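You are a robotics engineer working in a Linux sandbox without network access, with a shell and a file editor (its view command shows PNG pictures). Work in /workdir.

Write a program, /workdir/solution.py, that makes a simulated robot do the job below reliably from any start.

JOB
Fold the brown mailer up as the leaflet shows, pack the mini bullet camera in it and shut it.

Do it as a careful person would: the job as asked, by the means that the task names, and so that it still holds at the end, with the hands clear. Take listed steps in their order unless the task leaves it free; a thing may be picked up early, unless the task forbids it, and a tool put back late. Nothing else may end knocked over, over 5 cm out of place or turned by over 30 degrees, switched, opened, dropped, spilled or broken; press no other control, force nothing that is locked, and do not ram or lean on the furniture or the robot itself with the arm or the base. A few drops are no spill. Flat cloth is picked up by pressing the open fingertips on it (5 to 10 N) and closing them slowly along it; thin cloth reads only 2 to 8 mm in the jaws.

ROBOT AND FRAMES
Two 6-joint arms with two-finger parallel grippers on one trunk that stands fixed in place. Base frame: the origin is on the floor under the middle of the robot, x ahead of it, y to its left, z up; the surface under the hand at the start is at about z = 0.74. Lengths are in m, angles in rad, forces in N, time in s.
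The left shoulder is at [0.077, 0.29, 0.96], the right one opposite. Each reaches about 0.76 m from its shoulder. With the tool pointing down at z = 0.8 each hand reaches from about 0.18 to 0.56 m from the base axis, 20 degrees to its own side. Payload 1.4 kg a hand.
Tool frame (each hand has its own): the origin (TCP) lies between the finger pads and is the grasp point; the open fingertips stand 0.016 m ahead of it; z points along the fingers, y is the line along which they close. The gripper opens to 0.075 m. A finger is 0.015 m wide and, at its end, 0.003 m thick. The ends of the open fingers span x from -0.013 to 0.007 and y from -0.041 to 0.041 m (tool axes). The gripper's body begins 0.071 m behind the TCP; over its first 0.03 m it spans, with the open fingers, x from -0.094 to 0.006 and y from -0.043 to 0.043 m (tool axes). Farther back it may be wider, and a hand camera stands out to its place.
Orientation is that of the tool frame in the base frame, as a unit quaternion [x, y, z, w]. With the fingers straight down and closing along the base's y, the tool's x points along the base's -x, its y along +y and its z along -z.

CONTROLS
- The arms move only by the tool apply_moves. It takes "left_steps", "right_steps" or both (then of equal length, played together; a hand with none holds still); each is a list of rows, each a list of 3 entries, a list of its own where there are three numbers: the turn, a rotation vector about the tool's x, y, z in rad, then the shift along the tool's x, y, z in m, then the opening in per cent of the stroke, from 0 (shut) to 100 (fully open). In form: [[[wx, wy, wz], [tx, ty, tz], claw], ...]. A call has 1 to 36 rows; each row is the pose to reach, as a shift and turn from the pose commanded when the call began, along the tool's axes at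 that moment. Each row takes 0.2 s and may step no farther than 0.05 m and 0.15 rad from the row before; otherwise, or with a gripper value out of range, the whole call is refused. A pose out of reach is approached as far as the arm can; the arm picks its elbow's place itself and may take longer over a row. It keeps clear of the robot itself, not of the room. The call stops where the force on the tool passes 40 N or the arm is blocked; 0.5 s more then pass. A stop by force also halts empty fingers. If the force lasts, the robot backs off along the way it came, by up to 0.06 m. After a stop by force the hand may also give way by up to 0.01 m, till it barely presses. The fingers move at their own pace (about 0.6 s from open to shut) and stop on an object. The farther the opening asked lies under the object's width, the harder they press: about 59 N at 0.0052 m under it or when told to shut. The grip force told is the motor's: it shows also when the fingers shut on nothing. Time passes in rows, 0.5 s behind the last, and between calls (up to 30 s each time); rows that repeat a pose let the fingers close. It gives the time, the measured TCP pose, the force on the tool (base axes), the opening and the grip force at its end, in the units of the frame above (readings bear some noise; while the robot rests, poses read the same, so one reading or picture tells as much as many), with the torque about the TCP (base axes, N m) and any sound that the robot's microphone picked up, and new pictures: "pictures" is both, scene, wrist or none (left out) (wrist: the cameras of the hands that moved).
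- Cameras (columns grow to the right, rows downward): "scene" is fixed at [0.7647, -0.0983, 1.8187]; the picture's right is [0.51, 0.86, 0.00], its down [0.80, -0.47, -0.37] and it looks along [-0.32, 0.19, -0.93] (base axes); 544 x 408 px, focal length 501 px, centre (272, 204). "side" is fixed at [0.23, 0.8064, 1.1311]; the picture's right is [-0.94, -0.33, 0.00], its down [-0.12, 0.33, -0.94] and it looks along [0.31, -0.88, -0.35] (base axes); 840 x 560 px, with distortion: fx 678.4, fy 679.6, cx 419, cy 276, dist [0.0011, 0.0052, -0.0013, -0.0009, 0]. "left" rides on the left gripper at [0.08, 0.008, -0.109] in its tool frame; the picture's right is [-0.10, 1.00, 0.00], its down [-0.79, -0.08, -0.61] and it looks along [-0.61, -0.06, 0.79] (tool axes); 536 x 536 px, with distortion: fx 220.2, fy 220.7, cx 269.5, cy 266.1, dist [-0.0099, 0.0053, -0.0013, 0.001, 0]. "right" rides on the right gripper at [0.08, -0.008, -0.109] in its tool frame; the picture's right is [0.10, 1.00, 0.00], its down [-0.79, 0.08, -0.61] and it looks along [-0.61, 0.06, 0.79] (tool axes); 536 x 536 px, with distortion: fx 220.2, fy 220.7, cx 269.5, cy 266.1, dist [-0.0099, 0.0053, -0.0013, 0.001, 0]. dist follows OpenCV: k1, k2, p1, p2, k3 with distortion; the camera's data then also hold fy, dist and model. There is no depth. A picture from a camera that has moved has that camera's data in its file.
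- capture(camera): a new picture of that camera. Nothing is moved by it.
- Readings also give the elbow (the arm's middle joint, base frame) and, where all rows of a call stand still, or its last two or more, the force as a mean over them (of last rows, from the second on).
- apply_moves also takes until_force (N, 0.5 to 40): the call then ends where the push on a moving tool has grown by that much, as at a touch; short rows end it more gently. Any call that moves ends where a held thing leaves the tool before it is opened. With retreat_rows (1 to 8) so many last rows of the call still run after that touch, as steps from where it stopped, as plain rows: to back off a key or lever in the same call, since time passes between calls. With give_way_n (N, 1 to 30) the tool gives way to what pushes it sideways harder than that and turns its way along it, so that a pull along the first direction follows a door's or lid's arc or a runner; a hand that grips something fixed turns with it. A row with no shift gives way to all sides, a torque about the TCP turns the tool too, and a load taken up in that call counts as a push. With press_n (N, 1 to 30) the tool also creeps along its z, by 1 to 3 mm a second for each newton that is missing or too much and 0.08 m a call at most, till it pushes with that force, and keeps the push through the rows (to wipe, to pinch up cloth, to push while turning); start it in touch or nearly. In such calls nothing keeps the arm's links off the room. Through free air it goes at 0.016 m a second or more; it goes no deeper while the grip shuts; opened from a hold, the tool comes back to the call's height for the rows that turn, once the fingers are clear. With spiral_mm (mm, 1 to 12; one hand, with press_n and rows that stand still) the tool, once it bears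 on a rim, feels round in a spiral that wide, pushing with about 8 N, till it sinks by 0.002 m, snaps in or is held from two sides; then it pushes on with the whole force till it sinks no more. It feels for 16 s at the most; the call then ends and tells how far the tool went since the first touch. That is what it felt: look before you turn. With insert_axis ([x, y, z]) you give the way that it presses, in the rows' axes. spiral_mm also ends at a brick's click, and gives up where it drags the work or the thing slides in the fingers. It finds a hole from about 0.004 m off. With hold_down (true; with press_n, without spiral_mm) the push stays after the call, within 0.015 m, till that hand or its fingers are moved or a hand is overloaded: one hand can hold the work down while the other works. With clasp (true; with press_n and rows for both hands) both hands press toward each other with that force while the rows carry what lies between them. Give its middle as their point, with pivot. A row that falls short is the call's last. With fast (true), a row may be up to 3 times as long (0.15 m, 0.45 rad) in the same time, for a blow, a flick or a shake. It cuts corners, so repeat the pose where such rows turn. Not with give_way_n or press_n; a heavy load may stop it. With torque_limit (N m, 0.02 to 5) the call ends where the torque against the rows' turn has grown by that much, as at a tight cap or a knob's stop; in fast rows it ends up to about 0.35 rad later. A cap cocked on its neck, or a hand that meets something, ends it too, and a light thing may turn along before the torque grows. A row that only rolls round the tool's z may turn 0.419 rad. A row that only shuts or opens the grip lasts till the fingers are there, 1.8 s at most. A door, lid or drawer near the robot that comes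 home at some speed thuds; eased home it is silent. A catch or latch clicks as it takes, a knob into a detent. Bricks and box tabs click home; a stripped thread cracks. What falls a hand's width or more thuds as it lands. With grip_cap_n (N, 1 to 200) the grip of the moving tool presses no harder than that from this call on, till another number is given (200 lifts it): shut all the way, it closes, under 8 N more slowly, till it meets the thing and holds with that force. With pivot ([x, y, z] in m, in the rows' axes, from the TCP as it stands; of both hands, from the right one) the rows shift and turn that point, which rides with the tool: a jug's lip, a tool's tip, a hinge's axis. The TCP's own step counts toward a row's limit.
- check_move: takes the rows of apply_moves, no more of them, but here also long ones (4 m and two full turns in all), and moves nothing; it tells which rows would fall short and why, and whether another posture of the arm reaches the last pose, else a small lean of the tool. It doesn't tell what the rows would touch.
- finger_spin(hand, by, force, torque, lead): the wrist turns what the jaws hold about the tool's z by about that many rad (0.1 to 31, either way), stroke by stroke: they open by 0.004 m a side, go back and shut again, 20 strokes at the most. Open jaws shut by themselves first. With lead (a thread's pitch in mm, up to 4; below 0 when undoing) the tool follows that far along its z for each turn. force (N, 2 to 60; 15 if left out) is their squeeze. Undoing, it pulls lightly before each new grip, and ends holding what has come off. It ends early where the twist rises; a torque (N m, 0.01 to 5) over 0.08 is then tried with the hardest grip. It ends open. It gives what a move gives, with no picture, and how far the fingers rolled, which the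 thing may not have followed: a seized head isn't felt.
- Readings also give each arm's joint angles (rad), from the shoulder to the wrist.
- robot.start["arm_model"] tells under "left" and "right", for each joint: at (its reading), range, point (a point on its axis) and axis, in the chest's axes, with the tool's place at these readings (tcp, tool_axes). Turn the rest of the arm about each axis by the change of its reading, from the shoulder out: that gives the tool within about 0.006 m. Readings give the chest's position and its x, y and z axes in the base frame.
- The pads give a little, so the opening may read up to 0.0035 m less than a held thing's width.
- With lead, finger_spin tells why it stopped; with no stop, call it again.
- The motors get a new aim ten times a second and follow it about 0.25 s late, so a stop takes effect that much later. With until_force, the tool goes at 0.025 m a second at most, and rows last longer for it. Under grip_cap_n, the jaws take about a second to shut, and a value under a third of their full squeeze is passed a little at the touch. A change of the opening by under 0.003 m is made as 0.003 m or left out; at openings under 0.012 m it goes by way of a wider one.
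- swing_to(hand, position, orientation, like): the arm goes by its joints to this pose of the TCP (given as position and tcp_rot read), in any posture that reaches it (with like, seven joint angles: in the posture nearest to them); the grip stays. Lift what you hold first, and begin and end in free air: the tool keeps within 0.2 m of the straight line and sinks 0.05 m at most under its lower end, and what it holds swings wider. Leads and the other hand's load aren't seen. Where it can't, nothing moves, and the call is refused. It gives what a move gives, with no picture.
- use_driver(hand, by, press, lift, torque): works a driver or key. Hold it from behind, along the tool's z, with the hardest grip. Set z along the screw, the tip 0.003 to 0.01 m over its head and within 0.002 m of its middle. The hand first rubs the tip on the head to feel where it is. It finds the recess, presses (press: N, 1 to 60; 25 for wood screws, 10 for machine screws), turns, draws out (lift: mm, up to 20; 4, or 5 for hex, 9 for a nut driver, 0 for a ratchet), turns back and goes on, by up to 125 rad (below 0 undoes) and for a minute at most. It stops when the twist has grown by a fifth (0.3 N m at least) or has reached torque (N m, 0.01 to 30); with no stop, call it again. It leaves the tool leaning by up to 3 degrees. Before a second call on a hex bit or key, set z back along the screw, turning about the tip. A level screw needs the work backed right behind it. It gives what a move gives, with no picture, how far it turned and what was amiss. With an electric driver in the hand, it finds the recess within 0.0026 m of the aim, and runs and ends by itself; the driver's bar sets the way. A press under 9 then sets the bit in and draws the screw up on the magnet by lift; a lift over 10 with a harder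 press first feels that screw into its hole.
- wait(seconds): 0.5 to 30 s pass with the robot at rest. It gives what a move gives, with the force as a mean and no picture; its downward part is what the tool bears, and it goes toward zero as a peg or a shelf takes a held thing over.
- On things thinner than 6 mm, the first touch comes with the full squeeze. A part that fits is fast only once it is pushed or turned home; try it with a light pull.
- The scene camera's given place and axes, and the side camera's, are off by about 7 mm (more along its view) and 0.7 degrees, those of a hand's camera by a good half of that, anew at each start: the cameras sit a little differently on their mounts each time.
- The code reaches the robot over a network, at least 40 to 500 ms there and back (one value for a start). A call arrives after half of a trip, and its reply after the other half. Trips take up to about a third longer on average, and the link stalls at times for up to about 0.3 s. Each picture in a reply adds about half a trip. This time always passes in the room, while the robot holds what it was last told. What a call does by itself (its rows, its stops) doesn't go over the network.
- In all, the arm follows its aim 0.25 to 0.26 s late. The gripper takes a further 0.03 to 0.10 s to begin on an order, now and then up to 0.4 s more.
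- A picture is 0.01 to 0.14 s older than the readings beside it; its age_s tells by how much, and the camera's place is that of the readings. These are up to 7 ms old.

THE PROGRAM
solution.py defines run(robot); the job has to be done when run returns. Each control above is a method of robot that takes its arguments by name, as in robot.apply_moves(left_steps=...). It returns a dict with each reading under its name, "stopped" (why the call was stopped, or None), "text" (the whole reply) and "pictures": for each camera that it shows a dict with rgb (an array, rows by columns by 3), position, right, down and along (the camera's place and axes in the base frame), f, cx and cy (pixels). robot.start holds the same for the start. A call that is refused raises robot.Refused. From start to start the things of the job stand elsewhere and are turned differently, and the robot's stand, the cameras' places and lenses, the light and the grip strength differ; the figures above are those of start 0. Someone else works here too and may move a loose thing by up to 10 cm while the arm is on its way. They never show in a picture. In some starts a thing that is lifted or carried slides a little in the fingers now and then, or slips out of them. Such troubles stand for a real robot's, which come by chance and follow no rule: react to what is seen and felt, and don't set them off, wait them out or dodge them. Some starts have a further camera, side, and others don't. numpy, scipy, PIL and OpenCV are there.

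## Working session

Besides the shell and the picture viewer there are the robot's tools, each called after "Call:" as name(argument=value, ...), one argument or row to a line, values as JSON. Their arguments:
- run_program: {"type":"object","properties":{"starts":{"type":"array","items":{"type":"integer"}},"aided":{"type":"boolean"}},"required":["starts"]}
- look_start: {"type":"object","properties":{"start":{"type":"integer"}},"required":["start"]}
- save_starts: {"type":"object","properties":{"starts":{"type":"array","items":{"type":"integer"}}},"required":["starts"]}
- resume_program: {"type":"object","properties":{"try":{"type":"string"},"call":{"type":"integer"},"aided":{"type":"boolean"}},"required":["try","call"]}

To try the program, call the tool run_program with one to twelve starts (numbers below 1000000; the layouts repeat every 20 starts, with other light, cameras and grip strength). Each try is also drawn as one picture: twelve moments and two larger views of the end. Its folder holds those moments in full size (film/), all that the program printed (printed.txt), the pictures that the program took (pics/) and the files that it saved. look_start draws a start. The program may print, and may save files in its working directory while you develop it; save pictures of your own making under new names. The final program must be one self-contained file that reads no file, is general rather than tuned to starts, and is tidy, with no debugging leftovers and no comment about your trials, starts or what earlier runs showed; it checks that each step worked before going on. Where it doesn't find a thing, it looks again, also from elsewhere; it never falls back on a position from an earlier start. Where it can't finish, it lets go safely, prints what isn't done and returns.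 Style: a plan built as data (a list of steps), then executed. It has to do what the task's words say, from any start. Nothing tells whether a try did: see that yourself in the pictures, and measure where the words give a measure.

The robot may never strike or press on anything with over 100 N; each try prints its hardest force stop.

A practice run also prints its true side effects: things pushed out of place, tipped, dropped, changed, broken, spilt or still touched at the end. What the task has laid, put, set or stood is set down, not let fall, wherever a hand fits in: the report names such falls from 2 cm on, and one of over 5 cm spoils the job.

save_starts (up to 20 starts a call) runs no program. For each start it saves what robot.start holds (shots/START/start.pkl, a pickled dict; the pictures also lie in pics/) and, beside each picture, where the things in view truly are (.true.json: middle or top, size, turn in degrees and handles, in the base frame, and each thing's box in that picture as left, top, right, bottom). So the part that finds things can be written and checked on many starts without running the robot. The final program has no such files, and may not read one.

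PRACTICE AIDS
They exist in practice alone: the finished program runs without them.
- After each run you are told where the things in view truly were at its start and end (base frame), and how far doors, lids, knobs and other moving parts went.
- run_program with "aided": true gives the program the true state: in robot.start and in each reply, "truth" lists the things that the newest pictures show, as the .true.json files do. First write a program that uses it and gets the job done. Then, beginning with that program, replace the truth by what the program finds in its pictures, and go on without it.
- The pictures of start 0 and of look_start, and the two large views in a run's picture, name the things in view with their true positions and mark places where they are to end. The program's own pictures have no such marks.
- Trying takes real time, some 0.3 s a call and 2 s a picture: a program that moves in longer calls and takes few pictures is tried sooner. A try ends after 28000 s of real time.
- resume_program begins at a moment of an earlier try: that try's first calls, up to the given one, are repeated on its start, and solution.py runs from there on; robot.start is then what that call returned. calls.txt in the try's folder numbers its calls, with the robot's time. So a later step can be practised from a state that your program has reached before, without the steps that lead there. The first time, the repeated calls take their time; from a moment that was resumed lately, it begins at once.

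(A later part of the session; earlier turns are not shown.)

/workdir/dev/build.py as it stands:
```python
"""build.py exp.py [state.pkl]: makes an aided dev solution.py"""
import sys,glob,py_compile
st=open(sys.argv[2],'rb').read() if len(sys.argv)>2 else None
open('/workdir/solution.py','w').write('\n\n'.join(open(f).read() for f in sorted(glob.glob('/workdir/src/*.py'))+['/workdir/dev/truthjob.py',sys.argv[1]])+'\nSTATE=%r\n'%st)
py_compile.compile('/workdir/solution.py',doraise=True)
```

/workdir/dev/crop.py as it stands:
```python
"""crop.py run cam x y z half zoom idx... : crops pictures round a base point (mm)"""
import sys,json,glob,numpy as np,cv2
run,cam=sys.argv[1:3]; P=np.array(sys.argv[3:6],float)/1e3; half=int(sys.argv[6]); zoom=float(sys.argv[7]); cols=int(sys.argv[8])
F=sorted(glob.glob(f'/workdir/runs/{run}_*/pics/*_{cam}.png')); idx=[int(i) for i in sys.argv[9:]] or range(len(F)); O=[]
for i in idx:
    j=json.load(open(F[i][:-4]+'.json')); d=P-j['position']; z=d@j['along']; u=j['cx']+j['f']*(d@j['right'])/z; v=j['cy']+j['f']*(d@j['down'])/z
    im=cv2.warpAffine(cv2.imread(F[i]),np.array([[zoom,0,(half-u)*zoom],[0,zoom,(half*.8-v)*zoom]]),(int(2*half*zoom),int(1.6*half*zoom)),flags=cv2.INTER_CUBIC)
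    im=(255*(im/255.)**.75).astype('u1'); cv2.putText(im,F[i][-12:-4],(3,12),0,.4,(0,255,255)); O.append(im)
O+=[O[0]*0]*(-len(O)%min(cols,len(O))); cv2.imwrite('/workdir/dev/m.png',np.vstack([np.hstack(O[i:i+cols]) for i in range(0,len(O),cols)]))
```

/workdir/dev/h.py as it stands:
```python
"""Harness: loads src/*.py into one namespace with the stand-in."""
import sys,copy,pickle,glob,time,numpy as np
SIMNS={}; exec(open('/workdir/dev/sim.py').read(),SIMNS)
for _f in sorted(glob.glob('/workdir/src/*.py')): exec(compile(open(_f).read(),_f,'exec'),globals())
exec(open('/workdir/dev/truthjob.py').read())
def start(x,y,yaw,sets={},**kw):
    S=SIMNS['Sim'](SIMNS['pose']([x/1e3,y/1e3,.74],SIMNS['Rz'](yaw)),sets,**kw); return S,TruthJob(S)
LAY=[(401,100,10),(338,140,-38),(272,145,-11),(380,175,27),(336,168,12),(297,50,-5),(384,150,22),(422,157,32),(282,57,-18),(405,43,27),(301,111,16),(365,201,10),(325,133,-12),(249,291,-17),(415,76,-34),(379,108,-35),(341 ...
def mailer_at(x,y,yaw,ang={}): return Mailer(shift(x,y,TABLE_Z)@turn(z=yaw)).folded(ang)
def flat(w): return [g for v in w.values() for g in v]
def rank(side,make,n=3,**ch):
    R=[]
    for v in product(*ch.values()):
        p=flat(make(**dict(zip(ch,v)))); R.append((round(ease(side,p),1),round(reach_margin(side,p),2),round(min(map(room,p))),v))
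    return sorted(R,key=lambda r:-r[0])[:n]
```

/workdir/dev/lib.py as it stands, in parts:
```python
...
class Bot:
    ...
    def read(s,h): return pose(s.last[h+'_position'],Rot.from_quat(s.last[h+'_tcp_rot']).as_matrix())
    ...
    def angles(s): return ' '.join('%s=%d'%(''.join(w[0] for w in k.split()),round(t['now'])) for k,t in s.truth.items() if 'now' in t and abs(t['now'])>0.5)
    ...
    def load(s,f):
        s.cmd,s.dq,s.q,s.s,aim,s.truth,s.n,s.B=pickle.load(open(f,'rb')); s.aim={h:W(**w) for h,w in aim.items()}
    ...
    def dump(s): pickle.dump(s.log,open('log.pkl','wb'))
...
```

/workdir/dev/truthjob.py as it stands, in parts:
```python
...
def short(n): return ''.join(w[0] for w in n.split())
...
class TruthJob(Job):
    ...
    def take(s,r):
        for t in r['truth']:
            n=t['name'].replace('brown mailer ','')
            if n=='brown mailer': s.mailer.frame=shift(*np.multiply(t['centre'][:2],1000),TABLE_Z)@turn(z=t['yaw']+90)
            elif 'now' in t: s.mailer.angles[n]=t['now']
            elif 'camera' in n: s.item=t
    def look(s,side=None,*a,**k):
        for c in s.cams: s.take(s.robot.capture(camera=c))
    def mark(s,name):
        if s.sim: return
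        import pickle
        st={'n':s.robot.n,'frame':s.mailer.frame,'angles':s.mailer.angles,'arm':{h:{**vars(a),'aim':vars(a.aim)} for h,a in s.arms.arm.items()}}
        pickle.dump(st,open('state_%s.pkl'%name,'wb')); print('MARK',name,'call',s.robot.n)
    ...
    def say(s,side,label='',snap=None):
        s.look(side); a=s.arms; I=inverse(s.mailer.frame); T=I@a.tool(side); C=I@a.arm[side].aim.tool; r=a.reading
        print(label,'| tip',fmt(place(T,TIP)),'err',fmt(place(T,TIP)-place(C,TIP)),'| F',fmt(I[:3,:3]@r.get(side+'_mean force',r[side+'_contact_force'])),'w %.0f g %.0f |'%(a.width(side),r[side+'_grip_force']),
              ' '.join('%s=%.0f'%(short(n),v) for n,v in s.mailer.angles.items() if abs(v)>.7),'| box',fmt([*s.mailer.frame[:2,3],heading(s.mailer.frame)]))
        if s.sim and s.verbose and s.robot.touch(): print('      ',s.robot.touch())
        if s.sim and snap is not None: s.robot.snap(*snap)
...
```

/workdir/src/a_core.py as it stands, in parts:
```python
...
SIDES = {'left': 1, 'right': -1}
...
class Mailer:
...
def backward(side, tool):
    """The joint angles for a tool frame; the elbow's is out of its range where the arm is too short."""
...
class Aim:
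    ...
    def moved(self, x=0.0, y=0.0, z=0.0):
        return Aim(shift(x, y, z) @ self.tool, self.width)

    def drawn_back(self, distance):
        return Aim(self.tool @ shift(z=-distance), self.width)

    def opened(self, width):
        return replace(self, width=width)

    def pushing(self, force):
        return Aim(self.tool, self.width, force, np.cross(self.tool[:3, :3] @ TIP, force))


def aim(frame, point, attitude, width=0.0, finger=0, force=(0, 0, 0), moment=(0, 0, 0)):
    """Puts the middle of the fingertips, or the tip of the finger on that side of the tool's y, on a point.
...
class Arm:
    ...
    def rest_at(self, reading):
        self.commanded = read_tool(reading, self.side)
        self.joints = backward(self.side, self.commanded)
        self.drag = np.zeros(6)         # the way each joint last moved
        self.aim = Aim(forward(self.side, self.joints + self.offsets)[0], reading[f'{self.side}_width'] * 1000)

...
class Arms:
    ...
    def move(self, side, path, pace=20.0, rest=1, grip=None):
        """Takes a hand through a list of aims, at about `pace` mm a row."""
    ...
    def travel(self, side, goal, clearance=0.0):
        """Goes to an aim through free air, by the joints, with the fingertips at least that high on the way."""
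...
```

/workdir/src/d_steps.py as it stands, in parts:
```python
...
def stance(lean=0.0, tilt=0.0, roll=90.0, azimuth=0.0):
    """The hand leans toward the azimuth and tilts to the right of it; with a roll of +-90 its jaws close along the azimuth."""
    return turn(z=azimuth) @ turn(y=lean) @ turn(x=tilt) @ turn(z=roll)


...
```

Call:
resume_program(
  try="037_start0",
  call=192,
  aided=true,
)

```text
start 0: the program ran to its end; ended at 301 s after 35 calls; force stops 0; side effects: mailer right back ear is still touched; picture: runs/039_start0/film.png
truly, at the start (base frame, m): brown mailer middle [0.401, 0.1, 0.741], turned -80.0 degrees; mini bullet camera middle [0.537, -0.235, 0.761], turned 145.0 degrees; brown mailer inside top [0.405, 0.101, 0.743], turned -80.0 degrees; brown mailer front wall middle [0.319, 0.086, 0.741], turned to 0.0 degrees (shut 90.0, open 0.0); brown mailer left front ear middle [0.301, 0.199, 0.741], turned to -0.0 degrees (shut 90.0, open 0.0); brown mailer left outer wall middle [0.38, 0.221, 0.741], turned to -0.0 degrees (shut 90.0, open 0.0); brown mailer right front ear middle [0.339, -0.025, 0.741], turned to -0.0 degrees (shut 90.0, open 0.0); brown mailer left wall top middle [0.375, 0.253, 0.741], turned to 0.0 degrees (shut 90.0, open 0.0); brown mailer back wall middle [0.483, 0.114, 0.741], turned to -0.0 degrees (shut 90.0, open 0.0); brown mailer left inner wall middle [0.369, 0.284, 0.741], turned to 0.0 degrees (shut 90.0, open 0.0); brown mailer right outer wall middle [0.421, -0.02, 0.741], turned to -0.0 degrees (shut 90.0, open 0.0); brown mailer left back ear middle [0.462, 0.226, 0.741], turned to 0.0 degrees (shut 90.0, open 0.0); brown mailer right wall top middle [0.427, -0.052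, 0.741], turned to 0.0 degrees (shut 90.0, open 0.0); brown mailer right back ear middle [0.5, 0.002, 0.741], turned to 0.0 degrees (shut 90.0, open 0.0); brown mailer right inner wall middle [0.432, -0.084, 0.741], turned to 0.0 degrees (shut 90.0, open 0.0); brown mailer lid middle [0.563, 0.128, 0.741], turned to -0.0 degrees (shut 90.0, open 0.0)
truly, at the end (base frame, m): brown mailer middle [0.421, 0.008, 0.742], turned -99.0 degrees; mini bullet camera middle [0.537, -0.235, 0.761], turned 145.0 degrees; brown mailer inside top [0.425, 0.008, 0.743], turned -99.0 degrees; brown mailer right back ear middle [0.435, -0.086, 0.768], turned to 87.9 degrees (shut 90.0, open 0.0); brown mailer right front ear middle [0.374, -0.077, 0.771], turned to 85.8 degrees (shut 90.0, open 0.0); brown mailer right outer wall middle [0.401, -0.112, 0.742], turned to 0.8 degrees (shut 90.0, open 0.0); brown mailer left inner wall middle [0.437, 0.112, 0.808], turned to 59.9 degrees (shut 90.0, open 0.0); brown mailer left front ear middle [0.403, 0.103, 0.771], turned to 89.3 degrees (shut 90.0, open 0.0); brown mailer right wall top middle [0.396, -0.144, 0.742], turned to 0.2 degrees (shut 90.0, open 0.0); brown mailer left wall top middle [0.441, 0.136, 0.79], turned to 39.1 degrees (shut 90.0, open 0.0); brown mailer right lid wing middle [0.455, -0.102, 0.853], turned to 0.2 degrees (shut 90.0, open 0.0); brown mailer left outer wall middle [0.438, 0.119, 0.764], turned to 51.2 degrees (shut 90.0, open 0.0); brown mailer back wall middle [0.473, 0.0, 0.771], turned to 91.5 degrees (shut 90.0, open 0.0); brown mailer right inner wall middle [0.391, -0.176, 0.743], turned to 0.2 degrees (shut 90.0, open 0.0); brown mailer left back ear middle [0.464, 0.093, 0.768], turned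 to 87.7 degrees (shut 90.0, open 0.0); brown mailer left lid wing middle [0.491, 0.101, 0.853], turned to -7.9 degrees (shut 90.0, open 0.0)
truly, parts that move: brown mailer front wall turns from 90 (shut) to 0 (open) degrees: 0 at the start, 0 to 88.5 on the way, 86.5 at the end; brown mailer left front ear turns from 90 (shut) to 0 (open) degrees: -0 at the start, -0 to 90.4 on the way, 89.3 at the end; brown mailer left outer wall turns from 90 (shut) to 0 (open) degrees: -0 at the start, -0 to 90.4 on the way, 51.2 at the end; brown mailer right front ear turns from 90 (shut) to 0 (open) degrees: -0 at the start, -0 to 85.9 on the way, 85.8 at the end; brown mailer left wall top turns from 90 (shut) to 0 (open) degrees: 0 at the start, 0 to 70.4 on the way, 39.1 at the end; brown mailer back wall turns from 90 (shut) to 0 (open) degrees: -0 at the start, -0 to 91.5 on the way, 91.5 at the end; brown mailer left inner wall turns from 90 (shut) to 0 (open) degrees: 0 at the start, 0 to 110.9 on the way, 59.9 at the end; brown mailer right outer wall turns from 90 (shut) to 0 (open) degrees: -0 at the start, -0 to 8.7 on the way, 0.8 at the end
above[0] j4+ 0.42 r91 | reach[0] j4+ 0.52 r51 | sweep[0] j4+ 0.68 r69 | squeeze[0] j3+ 0.92 r57 | open[0] j3+ 0.96 r57 | leave[0] j3+ 0.87 r52
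under | tip -12 196 14 err -4 0 -2 | F 0 2 -0 w 0 g 0 | fw=88 bw=91 l=-1 lfe=90 lbe=82 lwt=1 llw=-8 rfe=86 rbe=85 row=9 | box 423 9 -11
level | tip -12 194 14 err -4 0 -2 | F 2 2 -1 w 0 g 0 | fw=88 bw=91 l=-1 lfe=90 lbe=82 low=13 lwt=7 liw=6 llw=-8 rfe=86 rbe=86 row=1 | box 423 10 -11
roll | tip -9 161 74 err -1 3 -6 | F 4 3 -3 w 0 g 0 | fw=88 bw=91 l=-1 lfe=90 lbe=84 low=22 lwt=42 liw=12 llw=-8 rfe=86 rbe=86 row=1 | box 423 10 -11
roll | tip -6 81 100 err -2 -5 3 | F 3 1 1 w 10 g 0 | fw=88 bw=91 l=-1 lfe=90 lbe=89 low=78 lwt=37 liw=8 llw=-8 rfe=86 rbe=87 row=1 | box 422 9 -10
roll | tip -4 75 61 err -5 -2 -2 | F -1 1 3 w 59 g 0 | fw=88 bw=91 l=-1 lfe=90 lbe=90 low=90 lwt=63 liw=12 llw=-8 rfe=86 rbe=87 row=1 | box 422 9 -10
roll | tip -4 76 40 err -2 2 -0 | F 1 1 3 w 50 g 0 | fw=88 bw=91 l=-1 lfe=90 lbe=90 low=90 lwt=69 liw=48 llw=-8 rfe=86 rbe=87 row=1 | box 422 9 -10
roll | tip -5 82 24 err 0 3 1 | F -3 1 2 w 31 g 0 | fw=88 bw=91 l=-1 lfe=90 lbe=90 low=90 lwt=70 liw=84 llw=-8 rfe=86 rbe=87 row=1 | box 422 9 -10
roll | tip -5 86 18 err 1 -3 1 | F -2 1 1 w 13 g 6 | fw=88 bw=91 l=-1 lfe=90 lbe=90 low=90 lwt=70 liw=105 llw=-8 rfe=86 rbe=87 row=1 | box 422 9 -10
squeezed | tip -4 88 18 err 2 -1 1 | F -2 1 0 w 8 g 43 | fw=86 bw=91 l=-1 lfe=90 lbe=90 low=90 lwt=69 liw=111 llw=-8 rfe=86 rbe=87 row=1 | box 422 9 -10
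free | tip -38 91 76 err 2 0 0 | F 3 -1 -0 w 34 g 0 | fw=86 bw=92 l=-1 lfe=89 lbe=88 low=51 lwt=39 liw=60 llw=-8 rfe=86 rbe=88 row=1 | box 421 8 -9
MARK rolled call 227
```

```bash
cd /workdir && tail -22 runs/039_start0/calls.txt | cut -c1-150; ls runs/037_start0/pics | tail -8; python dev/crop.py 037 side 421 90 790 70 3 3 -3 -2 -1
```

```text
206 286.6 s apply_moves
207 286.8 s capture
208 286.9 s capture
209 289.6 s apply_moves
210 289.7 s capture
211 289.9 s capture
212 291.6 s apply_moves
213 291.7 s capture
214 291.9 s capture
215 293.6 s apply_moves
216 293.8 s capture
217 294.0 s capture
218 295.3 s apply_moves
219 295.4 s capture
220 295.6 s capture
221 297.3 s apply_moves
222 297.4 s capture
223 297.6 s capture
224 299.1 s apply_moves
225 300.8 s apply_moves
226 300.9 s capture
227 301.1 s capture
258_scene.json
258_scene.png
259_side.json
259_side.png
262_scene.json
262_scene.png
263_side.json
263_side.png
```

View /workdir/dev/m.png

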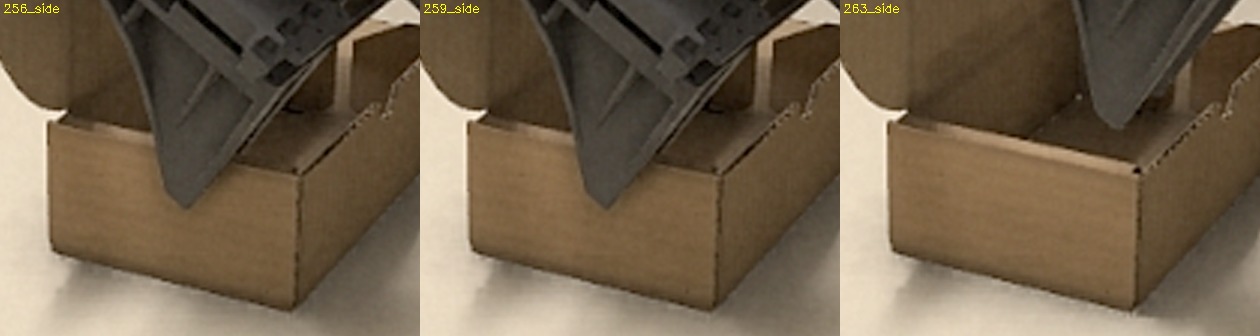

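```bash
cd /workdir && cat > dev/st.py <<'E'
"""st.py run n: resume state at call n (the next call must be a capture) -> dev/state.pkl"""
exec(open('/workdir/dev/h.py').read())
L=pickle.load(open(glob.glob(f'/workdir/runs/{sys.argv[1]}_*/log.pkl')[0],'rb')); n=int(sys.argv[2])
J=TruthJob.__new__(TruthJob); J.mailer=Mailer(np.eye(4))
for e in L:
    if e['n']<=n+2 and 'truth' in e['o']: J.take(e['o'])
e=[e for e in L if e['n']==n+1][0]
st={'n':n,'frame':J.mailer.frame,'angles':J.mailer.angles,'arm':{h:dict(side=h,offsets=a['off'],commanded=a['cmd'],aim=a['aim'],joints=backward(h,a['aim']['tool'])-a['off'],drag=np.zeros(6)) for h,a in e['arm'].items()}}
pickle.dump(st,open('/workdir/dev/state.pkl','wb')); print(e['k'],{short(k):round(v) for k,v in J.mailer.angles.items()})
E
python dev/st.py 039 221
cat > dev/x11.py <<'E'
def go(J):
    A=J.arms; a=A.arm['left'].aim; view=None
    J.say('left','start')
    up=a.moved(z=14).opened(16)
    A.move('left',[a.opened(16),up],pace=8); J.say('left','up')
    A.move('left',[up.opened(0)],rest=4,grip=12); J.say('left','grip')
    for dz,F in((-4,10),(-8,18),(-12,26),(-16,30)):
        A.move('left',[up.opened(0).moved(z=dz).pushing(np.array([0,0,-F]))],pace=4); J.say('left','down')
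    A.move('left',[a.opened(0)],rest=2); J.say('left','slack')
    A.move('left',[a.opened(16)],rest=2); J.say('left','open')
    A.move('left',[a.opened(34),a.opened(34).drawn_back(70)]); J.say('left','free')
E
python dev/build.py dev/x11.py dev/state.pkl
```

```text
capture {'f': 0, 'fw': 86, 'bw': 91, 'l': -1, 'tf': 0, 'lfe': 90, 'lbe': 90, 'low': 90, 'lwt': 69, 'liw': 111, 'llw': -8, 'rfe': 86, 'rbe': 87, 'row': 1, 'rwt': 0, 'riw': 0, 'rlw': 0}
```

Call:
resume_program(
  try="039_start0",
  call=221,
  aided=true,
)

```text
start 0: the program ran to its end; ended at 317 s after 29 calls; force stops 0; side effects: mailer right back ear is still touched; picture: runs/040_start0/film.png
truly, at the start (base frame, m): brown mailer middle [0.401, 0.1, 0.741], turned -80.0 degrees; mini bullet camera middle [0.537, -0.235, 0.761], turned 145.0 degrees; brown mailer inside top [0.405, 0.101, 0.743], turned -80.0 degrees; brown mailer front wall middle [0.319, 0.086, 0.741], turned to 0.0 degrees (shut 90.0, open 0.0); brown mailer left front ear middle [0.301, 0.199, 0.741], turned to -0.0 degrees (shut 90.0, open 0.0); brown mailer left outer wall middle [0.38, 0.221, 0.741], turned to -0.0 degrees (shut 90.0, open 0.0); brown mailer right front ear middle [0.339, -0.025, 0.741], turned to -0.0 degrees (shut 90.0, open 0.0); brown mailer left wall top middle [0.375, 0.253, 0.741], turned to 0.0 degrees (shut 90.0, open 0.0); brown mailer back wall middle [0.483, 0.114, 0.741], turned to -0.0 degrees (shut 90.0, open 0.0); brown mailer left inner wall middle [0.369, 0.284, 0.741], turned to 0.0 degrees (shut 90.0, open 0.0); brown mailer right outer wall middle [0.421, -0.02, 0.741], turned to -0.0 degrees (shut 90.0, open 0.0); brown mailer left back ear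 middle [0.462, 0.226, 0.741], turned to 0.0 degrees (shut 90.0, open 0.0); brown mailer right wall top middle [0.427, -0.052, 0.741], turned to 0.0 degrees (shut 90.0, open 0.0); brown mailer right back ear middle [0.5, 0.002, 0.741], turned to 0.0 degrees (shut 90.0, open 0.0); brown mailer right inner wall middle [0.432, -0.084, 0.741], turned to 0.0 degrees (shut 90.0, open 0.0); brown mailer lid middle [0.563, 0.128, 0.741], turned to -0.0 degrees (shut 90.0, open 0.0)
truly, at the end (base frame, m): brown mailer middle [0.421, 0.009, 0.742], turned -99.0 degrees; mini bullet camera middle [0.537, -0.235, 0.761], turned 145.0 degrees; brown mailer inside top [0.425, 0.008, 0.743], turned -99.0 degrees; brown mailer right back ear middle [0.435, -0.086, 0.768], turned to 87.9 degrees (shut 90.0, open 0.0); brown mailer right front ear middle [0.374, -0.076, 0.771], turned to 85.8 degrees (shut 90.0, open 0.0); brown mailer right outer wall middle [0.401, -0.112, 0.742], turned to 0.8 degrees (shut 90.0, open 0.0); brown mailer left inner wall middle [0.437, 0.11, 0.804], turned to 68.0 degrees (shut 90.0, open 0.0); brown mailer left front ear middle [0.403, 0.103, 0.771], turned to 88.3 degrees (shut 90.0, open 0.0); brown mailer right wall top middle [0.396, -0.144, 0.742], turned to 0.2 degrees (shut 90.0, open 0.0); brown mailer left wall top middle [0.441, 0.136, 0.791], turned to 39.2 degrees (shut 90.0, open 0.0); brown mailer right lid wing middle [0.455, -0.101, 0.853], turned to 0.2 degrees (shut 90.0, open 0.0); brown mailer left outer wall middle [0.439, 0.119, 0.764], turned to 51.6 degrees (shut 90.0, open 0.0); brown mailer back wall middle [0.473, 0.0, 0.771], turned to 91.6 degrees (shut 90.0, open 0.0); brown mailer right inner wall middle [0.391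, -0.175, 0.743], turned to 0.2 degrees (shut 90.0, open 0.0); brown mailer left back ear middle [0.464, 0.094, 0.768], turned to 87.8 degrees (shut 90.0, open 0.0); brown mailer left lid wing middle [0.491, 0.102, 0.853], turned to -7.9 degrees (shut 90.0, open 0.0)
truly, parts that move: brown mailer front wall turns from 90 (shut) to 0 (open) degrees: 0 at the start, 0 to 88.5 on the way, 85.6 at the end; brown mailer left front ear turns from 90 (shut) to 0 (open) degrees: -0 at the start, -0 to 90.4 on the way, 88.3 at the end; brown mailer left outer wall turns from 90 (shut) to 0 (open) degrees: -0 at the start, -0 to 90.4 on the way, 51.6 at the end; brown mailer right front ear turns from 90 (shut) to 0 (open) degrees: -0 at the start, -0 to 85.9 on the way, 85.8 at the end; brown mailer left wall top turns from 90 (shut) to 0 (open) degrees: 0 at the start, 0 to 70.4 on the way, 39.2 at the end; brown mailer back wall turns from 90 (shut) to 0 (open) degrees: -0 at the start, -0 to 91.6 on the way, 91.6 at the end; brown mailer left inner wall turns from 90 (shut) to 0 (open) degrees: 0 at the start, 0 to 115 on the way, 68 at the end; brown mailer right outer wall turns from 90 (shut) to 0 (open) degrees: -0 at the start, -0 to 8.7 on the way, 0.8 at the end
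start | tip -4 87 18 err 2 -1 1 | F -2 1 0 w 8 g 43 | fw=86 bw=91 l=-1 lfe=90 lbe=90 low=90 lwt=69 liw=111 llw=-8 rfe=86 rbe=87 row=1 | box 422 9 -10
up | tip -5 87 27 err 0 -2 -3 | F 1 0 -2 w 16 g 2 | fw=86 bw=92 l=-1 lfe=90 lbe=90 low=89 lwt=64 liw=106 llw=-8 rfe=86 rbe=87 row=1 | box 422 9 -10
grip | tip -6 89 27 err 0 0 -4 | F 1 0 -0 w 9 g 11 | fw=86 bw=92 l=-1 lfe=90 lbe=90 low=90 lwt=65 liw=115 llw=-8 rfe=86 rbe=87 row=1 | box 422 9 -10
down | tip -8 88 26 err -2 -1 -1 | F 1 -1 12 w 9 g 11 | fw=86 bw=92 l=-1 lfe=90 lbe=90 low=90 lwt=65 liw=115 llw=-8 rfe=86 rbe=87 row=1 | box 422 9 -10
down | tip -13 90 11 err -8 1 -12 | F 3 -2 13 w 9 g 11 | fw=86 bw=92 l=-1 lfe=90 lbe=90 low=90 lwt=65 liw=115 llw=-8 rfe=86 rbe=87 row=1 | box 422 9 -10
down | tip -19 92 -1 err -14 3 -20 | F 5 -1 18 w 9 g 12 | fw=86 bw=92 l=-1 lfe=90 lbe=90 low=90 lwt=66 liw=114 llw=-8 rfe=86 rbe=87 row=1 | box 421 9 -10
down | tip -22 93 -6 err -17 4 -20 | F 3 -3 22 w 9 g 11 | fw=86 bw=92 l=-1 lfe=90 lbe=90 low=90 lwt=66 liw=114 llw=-8 rfe=86 rbe=87 row=1 | box 421 9 -10
slack | tip -11 89 4 err -7 0 -13 | F 1 -2 -5 w 9 g 11 | fw=86 bw=92 l=-1 lfe=90 lbe=90 low=90 lwt=65 liw=114 llw=-8 rfe=86 rbe=88 row=1 | box 421 9 -10
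open | tip -12 88 4 err -7 0 -13 | F 0 -1 -0 w 16 g 0 | fw=86 bw=92 l=-1 lfe=90 lbe=90 low=90 lwt=64 liw=112 llw=-8 rfe=86 rbe=88 row=1 | box 421 9 -10
free | tip -38 90 77 err 2 0 1 | F 2 0 -0 w 34 g 0 | fw=86 bw=92 l=-1 lfe=88 lbe=88 low=52 lwt=39 liw=68 llw=-8 rfe=86 rbe=88 row=1 | box 421 9 -9
```

```bash
cd /workdir && cat > dev/x12.py <<'E'
def go(J):
    A=J.arms; J.look(); side='left'; s=1
    def at(v,z,w,tilt): return aim(J.mailer.frame,(-4,s*v,z),stance(-32,-s*tilt,0),w,-s)
    top=at(48,36,52,10)
    A.travel(side,top.moved(z=45)); A.move(side,[top]); J.say(side,'over')
    for k in ((58,26,44,6),(68,20,32,2),(76,17,23,0)):
        A.move(side,[at(*k)],pace=10,grip=200); J.say(side,'in')
    a=at(84,16,14,0)
    A.move(side,[a],pace=10); J.say(side,'14')
    A.move(side,[a.opened(0)],rest=3); J.say(side,'shut')
    A.move(side,[a.opened(34)],rest=2); J.say(side,'open')
    A.move(side,[a.opened(34).drawn_back(70)]); J.say(side,'free'); J.mark('clicked')
E
python dev/build.py dev/x12.py runs/037_start0/state_rolled.pkl
```

```text
(no output)
```

Call:
resume_program(
  try="037_start0",
  call=225,
  aided=true,
)

```text
start 0: the program ran to its end; ended at 310 s after 16 calls; force stops 0; side effects: mailer right back ear is still touched; mailer left inner is still touched; picture: runs/041_start0/film.png
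truly, at the start (base frame, m): brown mailer middle [0.401, 0.1, 0.741], turned -80.0 degrees; mini bullet camera middle [0.537, -0.235, 0.761], turned 145.0 degrees; brown mailer inside top [0.405, 0.101, 0.743], turned -80.0 degrees; brown mailer front wall middle [0.319, 0.086, 0.741], turned to 0.0 degrees (shut 90.0, open 0.0); brown mailer left front ear middle [0.301, 0.199, 0.741], turned to -0.0 degrees (shut 90.0, open 0.0); brown mailer left outer wall middle [0.38, 0.221, 0.741], turned to -0.0 degrees (shut 90.0, open 0.0); brown mailer right front ear middle [0.339, -0.025, 0.741], turned to -0.0 degrees (shut 90.0, open 0.0); brown mailer left wall top middle [0.375, 0.253, 0.741], turned to 0.0 degrees (shut 90.0, open 0.0); brown mailer back wall middle [0.483, 0.114, 0.741], turned to -0.0 degrees (shut 90.0, open 0.0); brown mailer left inner wall middle [0.369, 0.284, 0.741], turned to 0.0 degrees (shut 90.0, open 0.0); brown mailer right outer wall middle [0.421, -0.02, 0.741], turned to -0.0 degrees (shut 90.0, open 0.0); brown mailer left back ear middle [0.462, 0.226, 0.741], turned to 0.0 degrees (shut 90.0, open 0.0); brown mailer right wall top middle [0.427, -0.052, 0.741], turned to 0.0 degrees (shut 90.0, open 0.0); brown mailer right back ear middle [0.5, 0.002, 0.741], turned to 0.0 degrees (shut 90.0, open 0.0); brown mailer right inner wall middle [0.432, -0.084, 0.741], turned to 0.0 degrees (shut 90.0, open 0.0); brown mailer lid middle [0.563, 0.128, 0.741], turned to -0.0 degrees (shut 90.0, open 0.0)
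truly, at the end (base frame, m): brown mailer middle [0.424, 0.008, 0.743], turned -99.0 degrees; mini bullet camera middle [0.537, -0.235, 0.761], turned 145.0 degrees; brown mailer inside top [0.428, 0.008, 0.745], turned -99.0 degrees; brown mailer left front ear middle [0.405, 0.102, 0.772], turned to 89.5 degrees (shut 90.0, open 0.0); brown mailer left outer wall middle [0.437, 0.101, 0.772], turned to 89.9 degrees (shut 90.0, open 0.0); brown mailer left inner wall middle [0.436, 0.094, 0.775], turned to 109.2 degrees (shut 90.0, open 0.0); brown mailer right back ear middle [0.439, -0.086, 0.771], turned to 87.2 degrees (shut 90.0, open 0.0); brown mailer left wall top middle [0.436, 0.098, 0.802], turned to 69.4 degrees (shut 90.0, open 0.0); brown mailer right front ear middle [0.378, -0.078, 0.772], turned to 85.8 degrees (shut 90.0, open 0.0); brown mailer left back ear middle [0.466, 0.093, 0.771], turned to 89.5 degrees (shut 90.0, open 0.0); brown mailer right outer wall middle [0.406, -0.113, 0.744], turned to 0.8 degrees (shut 90.0, open 0.0); brown mailer right wall top middle [0.401, -0.145, 0.744], turned to 0.2 degrees (shut 90.0, open 0.0); brown mailer right lid wing middle [0.458, -0.101, 0.855], turned to 0.2 degrees (shut 90.0, open 0.0); brown mailer front wall middle [0.368, 0.017, 0.771], turned to 86.6 degrees (shut 90.0, open 0.0); brown mailer back wall middle [0.476, 0.0, 0.773], turned to 91.4 degrees (shut 90.0, open 0.0); brown mailer right inner wall middle [0.396, -0.176, 0.745], turned to 0.2 degrees (shut 90.0, open 0.0)
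truly, parts that move: brown mailer front wall turns from 90 (shut) to 0 (open) degrees: 0 at the start, 0 to 88.5 on the way, 86.6 at the end; brown mailer left front ear turns from 90 (shut) to 0 (open) degrees: -0 at the start, -0 to 90.4 on the way, 89.5 at the end; brown mailer left outer wall turns from 90 (shut) to 0 (open) degrees: -0 at the start, -0 to 90.4 on the way, 89.9 at the end; brown mailer right front ear turns from 90 (shut) to 0 (open) degrees: -0 at the start, -0 to 85.9 on the way, 85.8 at the end; brown mailer left wall top turns from 90 (shut) to 0 (open) degrees: 0 at the start, 0 to 93.5 on the way, 69.4 at the end; brown mailer back wall turns from 90 (shut) to 0 (open) degrees: -0 at the start, -0 to 91.4 on the way, 91.4 at the end; brown mailer left inner wall turns from 90 (shut) to 0 (open) degrees: 0 at the start, 0 to 109.2 on the way, 109.2 at the end; brown mailer right outer wall turns from 90 (shut) to 0 (open) degrees: -0 at the start, -0 to 8.4 on the way, 0.8 at the end
over | tip -2 73 32 err 0 -1 -0 | F 0 0 1 w 52 g 0 | fw=88 bw=91 l=-1 lfe=90 lbe=90 low=90 lwt=81 liw=44 llw=-8 rfe=86 rbe=86 row=1 | box 421 9 -10
in | tip -3 77 26 err 0 -3 2 | F -3 1 1 w 44 g 0 | fw=88 bw=91 l=-1 lfe=90 lbe=90 low=90 lwt=81 liw=59 llw=-8 rfe=86 rbe=86 row=1 | box 421 9 -10
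in | tip -2 78 23 err 2 -6 3 | F -1 1 2 w 33 g 0 | fw=88 bw=91 l=-1 lfe=90 lbe=90 low=90 lwt=81 liw=68 llw=-8 rfe=86 rbe=86 row=1 | box 421 9 -10
in | tip -1 83 20 err 3 -4 3 | F -1 0 1 w 21 g 1 | fw=88 bw=91 l=-1 lfe=90 lbe=90 low=89 lwt=82 liw=83 llw=-8 rfe=86 rbe=86 row=1 | box 421 9 -10
TROUBLE the left arm was stopped: stopped in row 2 (left hand): the held thing left the tool; the commanded pose is now the measured one
```

```bash
cd /workdir && tail -3 runs/041_start0/calls.txt; python - <<'E'
import pickle
L=pickle.load(open('runs/041_start0/log.pkl','rb'))
print(L[-1]['n'],L[-1]['o']['text'][:1500])
E
python dev/crop.py 004 left 390 186 742 60 4 3 | head; ls runs/004_start0/pics | grep -c left
```

```text
239 307.7 s capture
240 307.9 s capture
241 309.9 s apply_moves
241 t: 309.9
left_position: [0.4216, 0.1048, 0.7695]
left_tcp_rot: [0.09, 0.962, -0.019, 0.257]
left_contact_force: [0.5, -0.3, 0.5]
left_ft_torque: [0.01, -0.03, 0.01]
left_width: 0.0142
left_grip_force: 0.1
left_joint angles: [0.536, 0.56, 0.0, 2.061, 0.026, 1.751, 0.302]
left_elbow: [0.1979, 0.218, 1.184]
right_position: [0.4225, -0.0828, 0.7842]
right_tcp_rot: [0.063, 0.926, -0.025, 0.371]
right_contact_force: [-1.0, -0.6, 0.2]
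right_ft_torque: [0.0, -0.1, -0.05]
right_width: 0.002
right_grip_force: 59.2
right_joint angles: [0.684, 0.536, 0.0, 2.128, -0.101, 2.1, 0.66]
right_elbow: [0.1799, -0.2021, 1.1869]
left joints allow a turn about the tool's z of: [2.443, -1.745]
chest position: [-0.0001, -0.0, 0.9599]
chest axes: [[1.0, 0.0, 0.0], [0.0, 1.0, 0.0], [0.0, 0.0, 1.0]]
stopped in row 2 (left hand): the held thing left the tool; the commanded pose is now the measured one
30
```

View /workdir/dev/m.png

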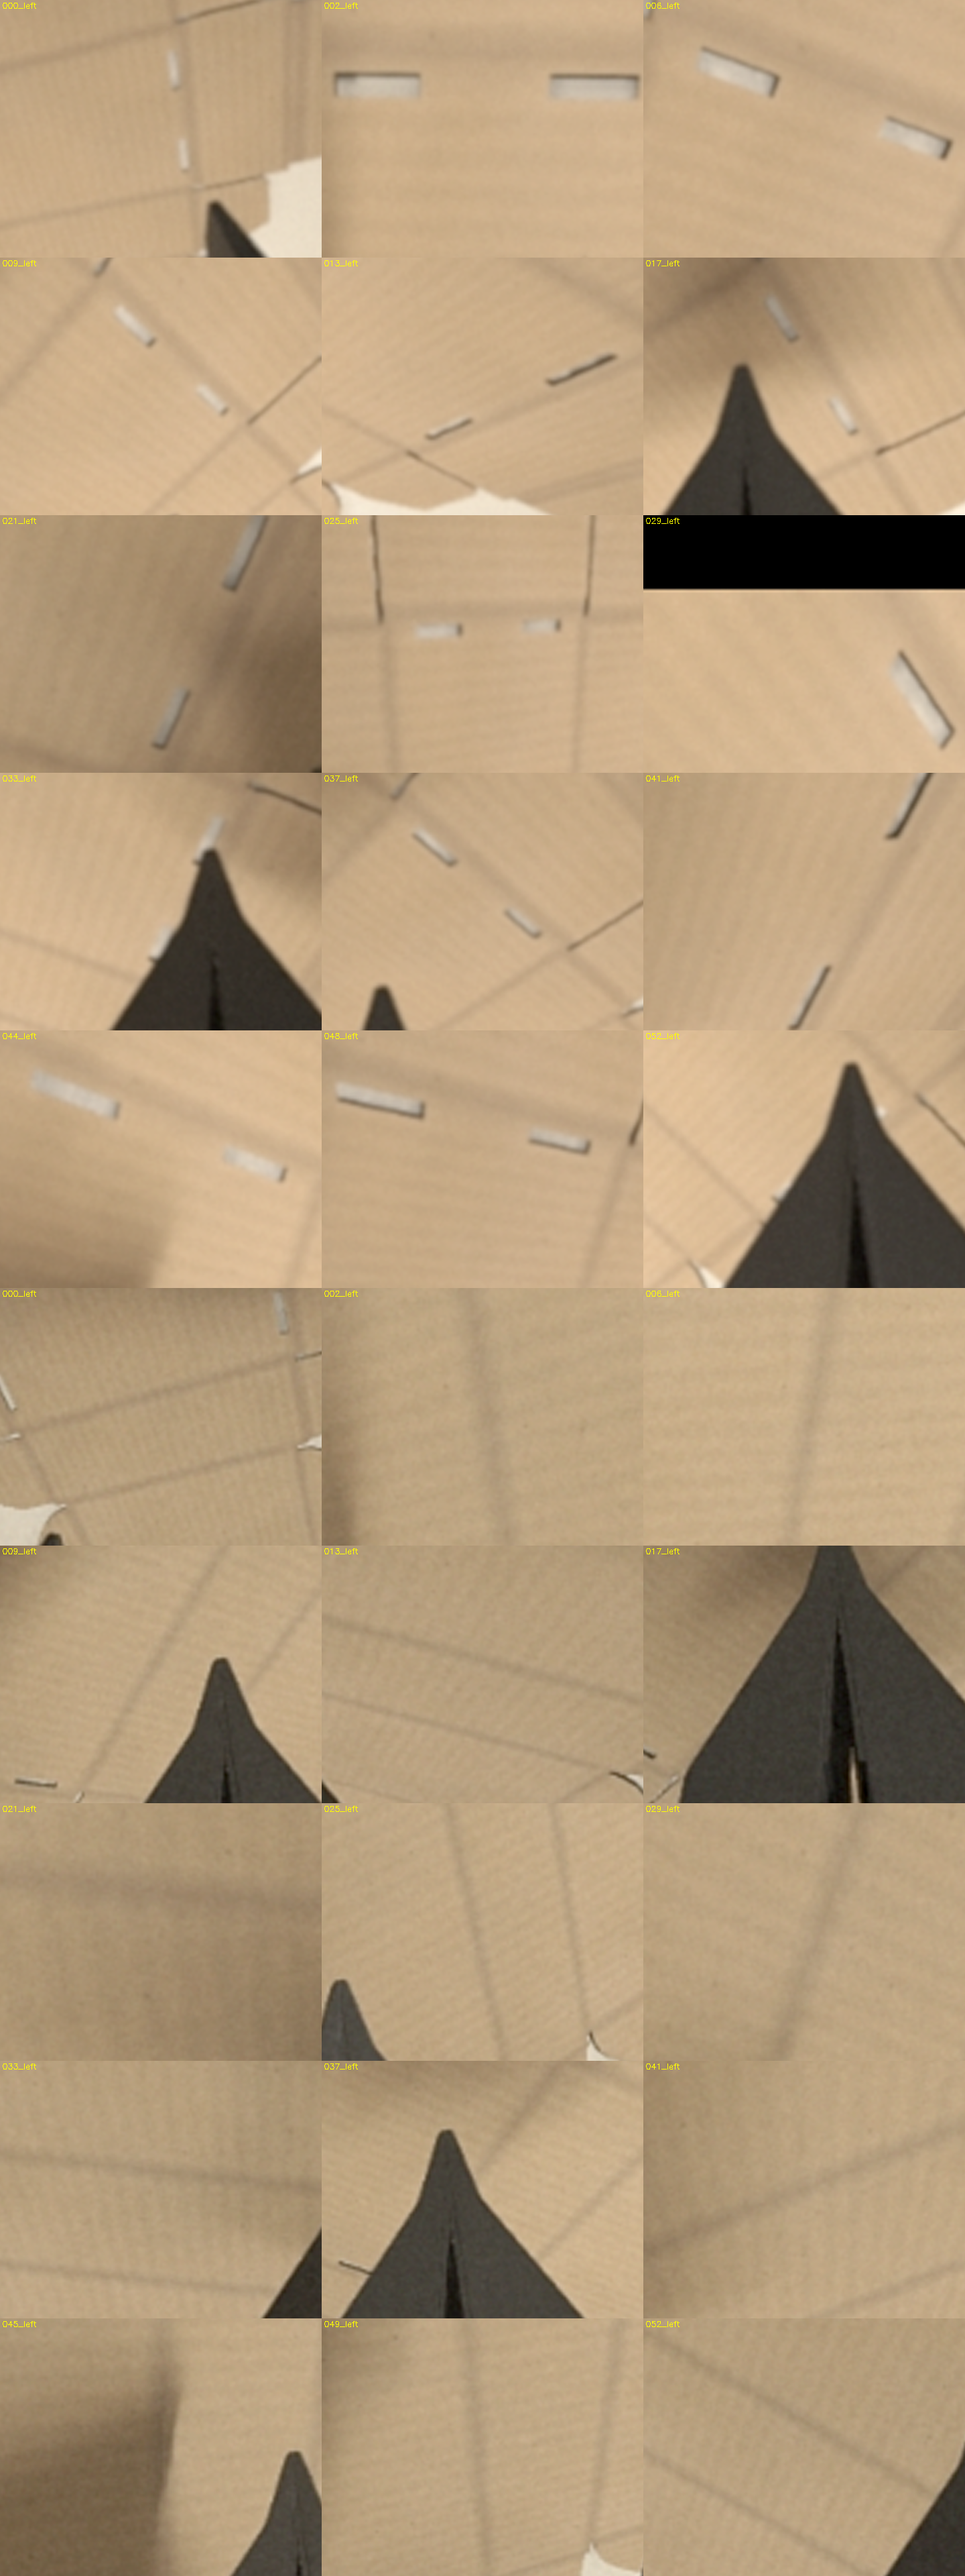

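```bash
cd /workdir
cat > dev/x12.py <<'E'
def go(J):
    A=J.arms; side='left'; s=1
    was={h:A.arm[h].aim for h in SIDES}
    for h in SIDES: A.arm[h].rest_at(A.reading)
    A.move('right',[was['right']]); J.say('right','held'); J.say(side,'now')
    a=aim(J.mailer.frame,(-4,84,16),stance(-32,0,0),14,-s)
    A.move(side,[a.opened(0)],rest=4,grip=200); J.say(side,'shut')
    A.move(side,[a.opened(17)],rest=2); J.say(side,'open')
    A.move(side,[a.opened(34)],rest=2); J.say(side,'open')
    A.move(side,[a.opened(34).drawn_back(70)]); J.say(side,'free'); J.mark('clicked')
E
python - <<'E'
import pickle
st=pickle.load(open('/workdir/runs/037_start0/state_rolled.pkl','rb')); st['n']=241; pickle.dump(st,open('/workdir/dev/state.pkl','wb'))
E
python dev/build.py dev/x12.py dev/state.pkl
```

```text
(no output)
```

Call:
resume_program(
  try="041_start0",
  call=241,
  aided=true,
)

```text
start 0: the program ran to its end; ended at 320 s after 17 calls; force stops 0; side effects: mailer right back ear is still touched; picture: runs/042_start0/film.png
truly, at the start (base frame, m): brown mailer middle [0.401, 0.1, 0.741], turned -80.0 degrees; mini bullet camera middle [0.537, -0.235, 0.761], turned 145.0 degrees; brown mailer inside top [0.405, 0.101, 0.743], turned -80.0 degrees; brown mailer front wall middle [0.319, 0.086, 0.741], turned to 0.0 degrees (shut 90.0, open 0.0); brown mailer left front ear middle [0.301, 0.199, 0.741], turned to -0.0 degrees (shut 90.0, open 0.0); brown mailer left outer wall middle [0.38, 0.221, 0.741], turned to -0.0 degrees (shut 90.0, open 0.0); brown mailer right front ear middle [0.339, -0.025, 0.741], turned to -0.0 degrees (shut 90.0, open 0.0); brown mailer left wall top middle [0.375, 0.253, 0.741], turned to 0.0 degrees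 (shut 90.0, open 0.0); brown mailer back wall middle [0.483, 0.114, 0.741], turned to -0.0 degrees (shut 90.0, open 0.0); brown mailer left inner wall middle [0.369, 0.284, 0.741], turned to 0.0 degrees (shut 90.0, open 0.0); brown mailer right outer wall middle [0.421, -0.02, 0.741], turned to -0.0 degrees (shut 90.0, open 0.0); brown mailer left back ear middle [0.462, 0.226, 0.741], turned to 0.0 degrees (shut 90.0, open 0.0); brown mailer right wall top middle [0.427, -0.052, 0.741], turned to 0.0 degrees (shut 90.0, open 0.0); brown mailer right back ear middle [0.5, 0.002, 0.741], turned to 0.0 degrees (shut 90.0, open 0.0); brown mailer right inner wall middle [0.432, -0.084, 0.741], turned to 0.0 degrees (shut 90.0, open 0.0); brown mailer lid middle [0.563, 0.128, 0.741], turned to -0.0 degrees (shut 90.0, open 0.0)
truly, at the end (base frame, m): brown mailer middle [0.42, 0.009, 0.742], turned -99.0 degrees; mini bullet camera middle [0.537, -0.235, 0.761], turned 145.0 degrees; brown mailer right back ear middle [0.435, -0.086, 0.768], turned to 86.1 degrees (shut 90.0, open 0.0); brown mailer right front ear middle [0.374, -0.076, 0.771], turned to 85.8 degrees (shut 90.0, open 0.0); brown mailer right outer wall middle [0.401, -0.112, 0.742], turned to 0.8 degrees (shut 90.0, open 0.0); brown mailer left inner wall middle [0.436, 0.109, 0.801], turned to 63.1 degrees (shut 90.0, open 0.0); brown mailer left front ear middle [0.402, 0.104, 0.771], turned to 88.0 degrees (shut 90.0, open 0.0); brown mailer right wall top middle [0.396, -0.144, 0.742], turned to 0.2 degrees (shut 90.0, open 0.0); brown mailer left wall top middle [0.44, 0.137, 0.79], turned to 49.5 degrees (shut 90.0, open 0.0); brown mailer right lid wing middle [0.455, -0.101, 0.853], turned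 to 0.2 degrees (shut 90.0, open 0.0); brown mailer left outer wall middle [0.437, 0.119, 0.764], turned to 51.2 degrees (shut 90.0, open 0.0); brown mailer right inner wall middle [0.392, -0.175, 0.743], turned to 0.2 degrees (shut 90.0, open 0.0); brown mailer back wall middle [0.473, 0.001, 0.771], turned to 91.6 degrees (shut 90.0, open 0.0); brown mailer left back ear middle [0.463, 0.094, 0.768], turned to 87.7 degrees (shut 90.0, open 0.0); brown mailer left lid wing middle [0.49, 0.103, 0.853], turned to -7.9 degrees (shut 90.0, open 0.0); brown mailer front wall middle [0.365, 0.018, 0.77], turned to 86.1 degrees (shut 90.0, open 0.0)
truly, parts that move: brown mailer front wall turns from 90 (shut) to 0 (open) degrees: 0 at the start, 0 to 88.5 on the way, 86.1 at the end; brown mailer left front ear turns from 90 (shut) to 0 (open) degrees: -0 at the start, -0 to 89.5 on the way, 88 at the end; brown mailer left outer wall turns from 90 (shut) to 0 (open) degrees: -0 at the start, -0 to 90 on the way, 51.2 at the end; brown mailer right front ear turns from 90 (shut) to 0 (open) degrees: -0 at the start, -0 to 85.9 on the way, 85.8 at the end; brown mailer left wall top turns from 90 (shut) to 0 (open) degrees: 0 at the start, 0 to 84.2 on the way, 49.5 at the end; brown mailer back wall turns from 90 (shut) to 0 (open) degrees: -0 at the start, -0 to 91.6 on the way, 91.6 at the end; brown mailer left inner wall turns from 90 (shut) to 0 (open) degrees: 0 at the start, 0 to 111.3 on the way, 63.1 at the end; brown mailer right outer wall turns from 90 (shut) to 0 (open) degrees: -0 at the start, -0 to 0.9 on the way, 0.8 at the end
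held | tip 16 -96 24 err -9 -5 -8 | F 6 4 15 w 2 g 58 | fw=87 bw=92 l=-1 lfe=90 lbe=90 low=90 lwt=70 liw=107 llw=-8 rfe=86 rbe=86 row=1 | box 421 9 -9
now | tip -1 89 18 err 0 0 0 | F 0 0 0 w 14 g 0 | fw=87 bw=92 l=-1 lfe=90 lbe=90 low=90 lwt=70 liw=107 llw=-8 rfe=86 rbe=86 row=1 | box 421 9 -9
shut | tip -2 88 18 err 2 -3 2 | F 3 -1 4 w 8 g 59 | fw=86 bw=92 l=-1 lfe=90 lbe=90 low=90 lwt=69 liw=111 llw=-8 rfe=86 rbe=86 row=1 | box 421 9 -9
open | tip -3 88 18 err 1 -3 2 | F 0 0 2 w 18 g 0 | fw=86 bw=92 l=-1 lfe=90 lbe=90 low=90 lwt=69 liw=104 llw=-8 rfe=86 rbe=86 row=1 | box 421 9 -9
open | tip -3 89 18 err 1 -2 2 | F 0 0 1 w 35 g 0 | fw=86 bw=92 l=-1 lfe=90 lbe=90 low=89 lwt=69 liw=95 llw=-8 rfe=86 rbe=86 row=1 | box 421 9 -9
free | tip -41 93 74 err 0 2 -1 | F 4 -2 -1 w 35 g 0 | fw=86 bw=92 l=-1 lfe=88 lbe=90 low=51 lwt=50 liw=63 llw=-8 rfe=86 rbe=86 row=1 | box 420 9 -9
MARK clicked call 258
```

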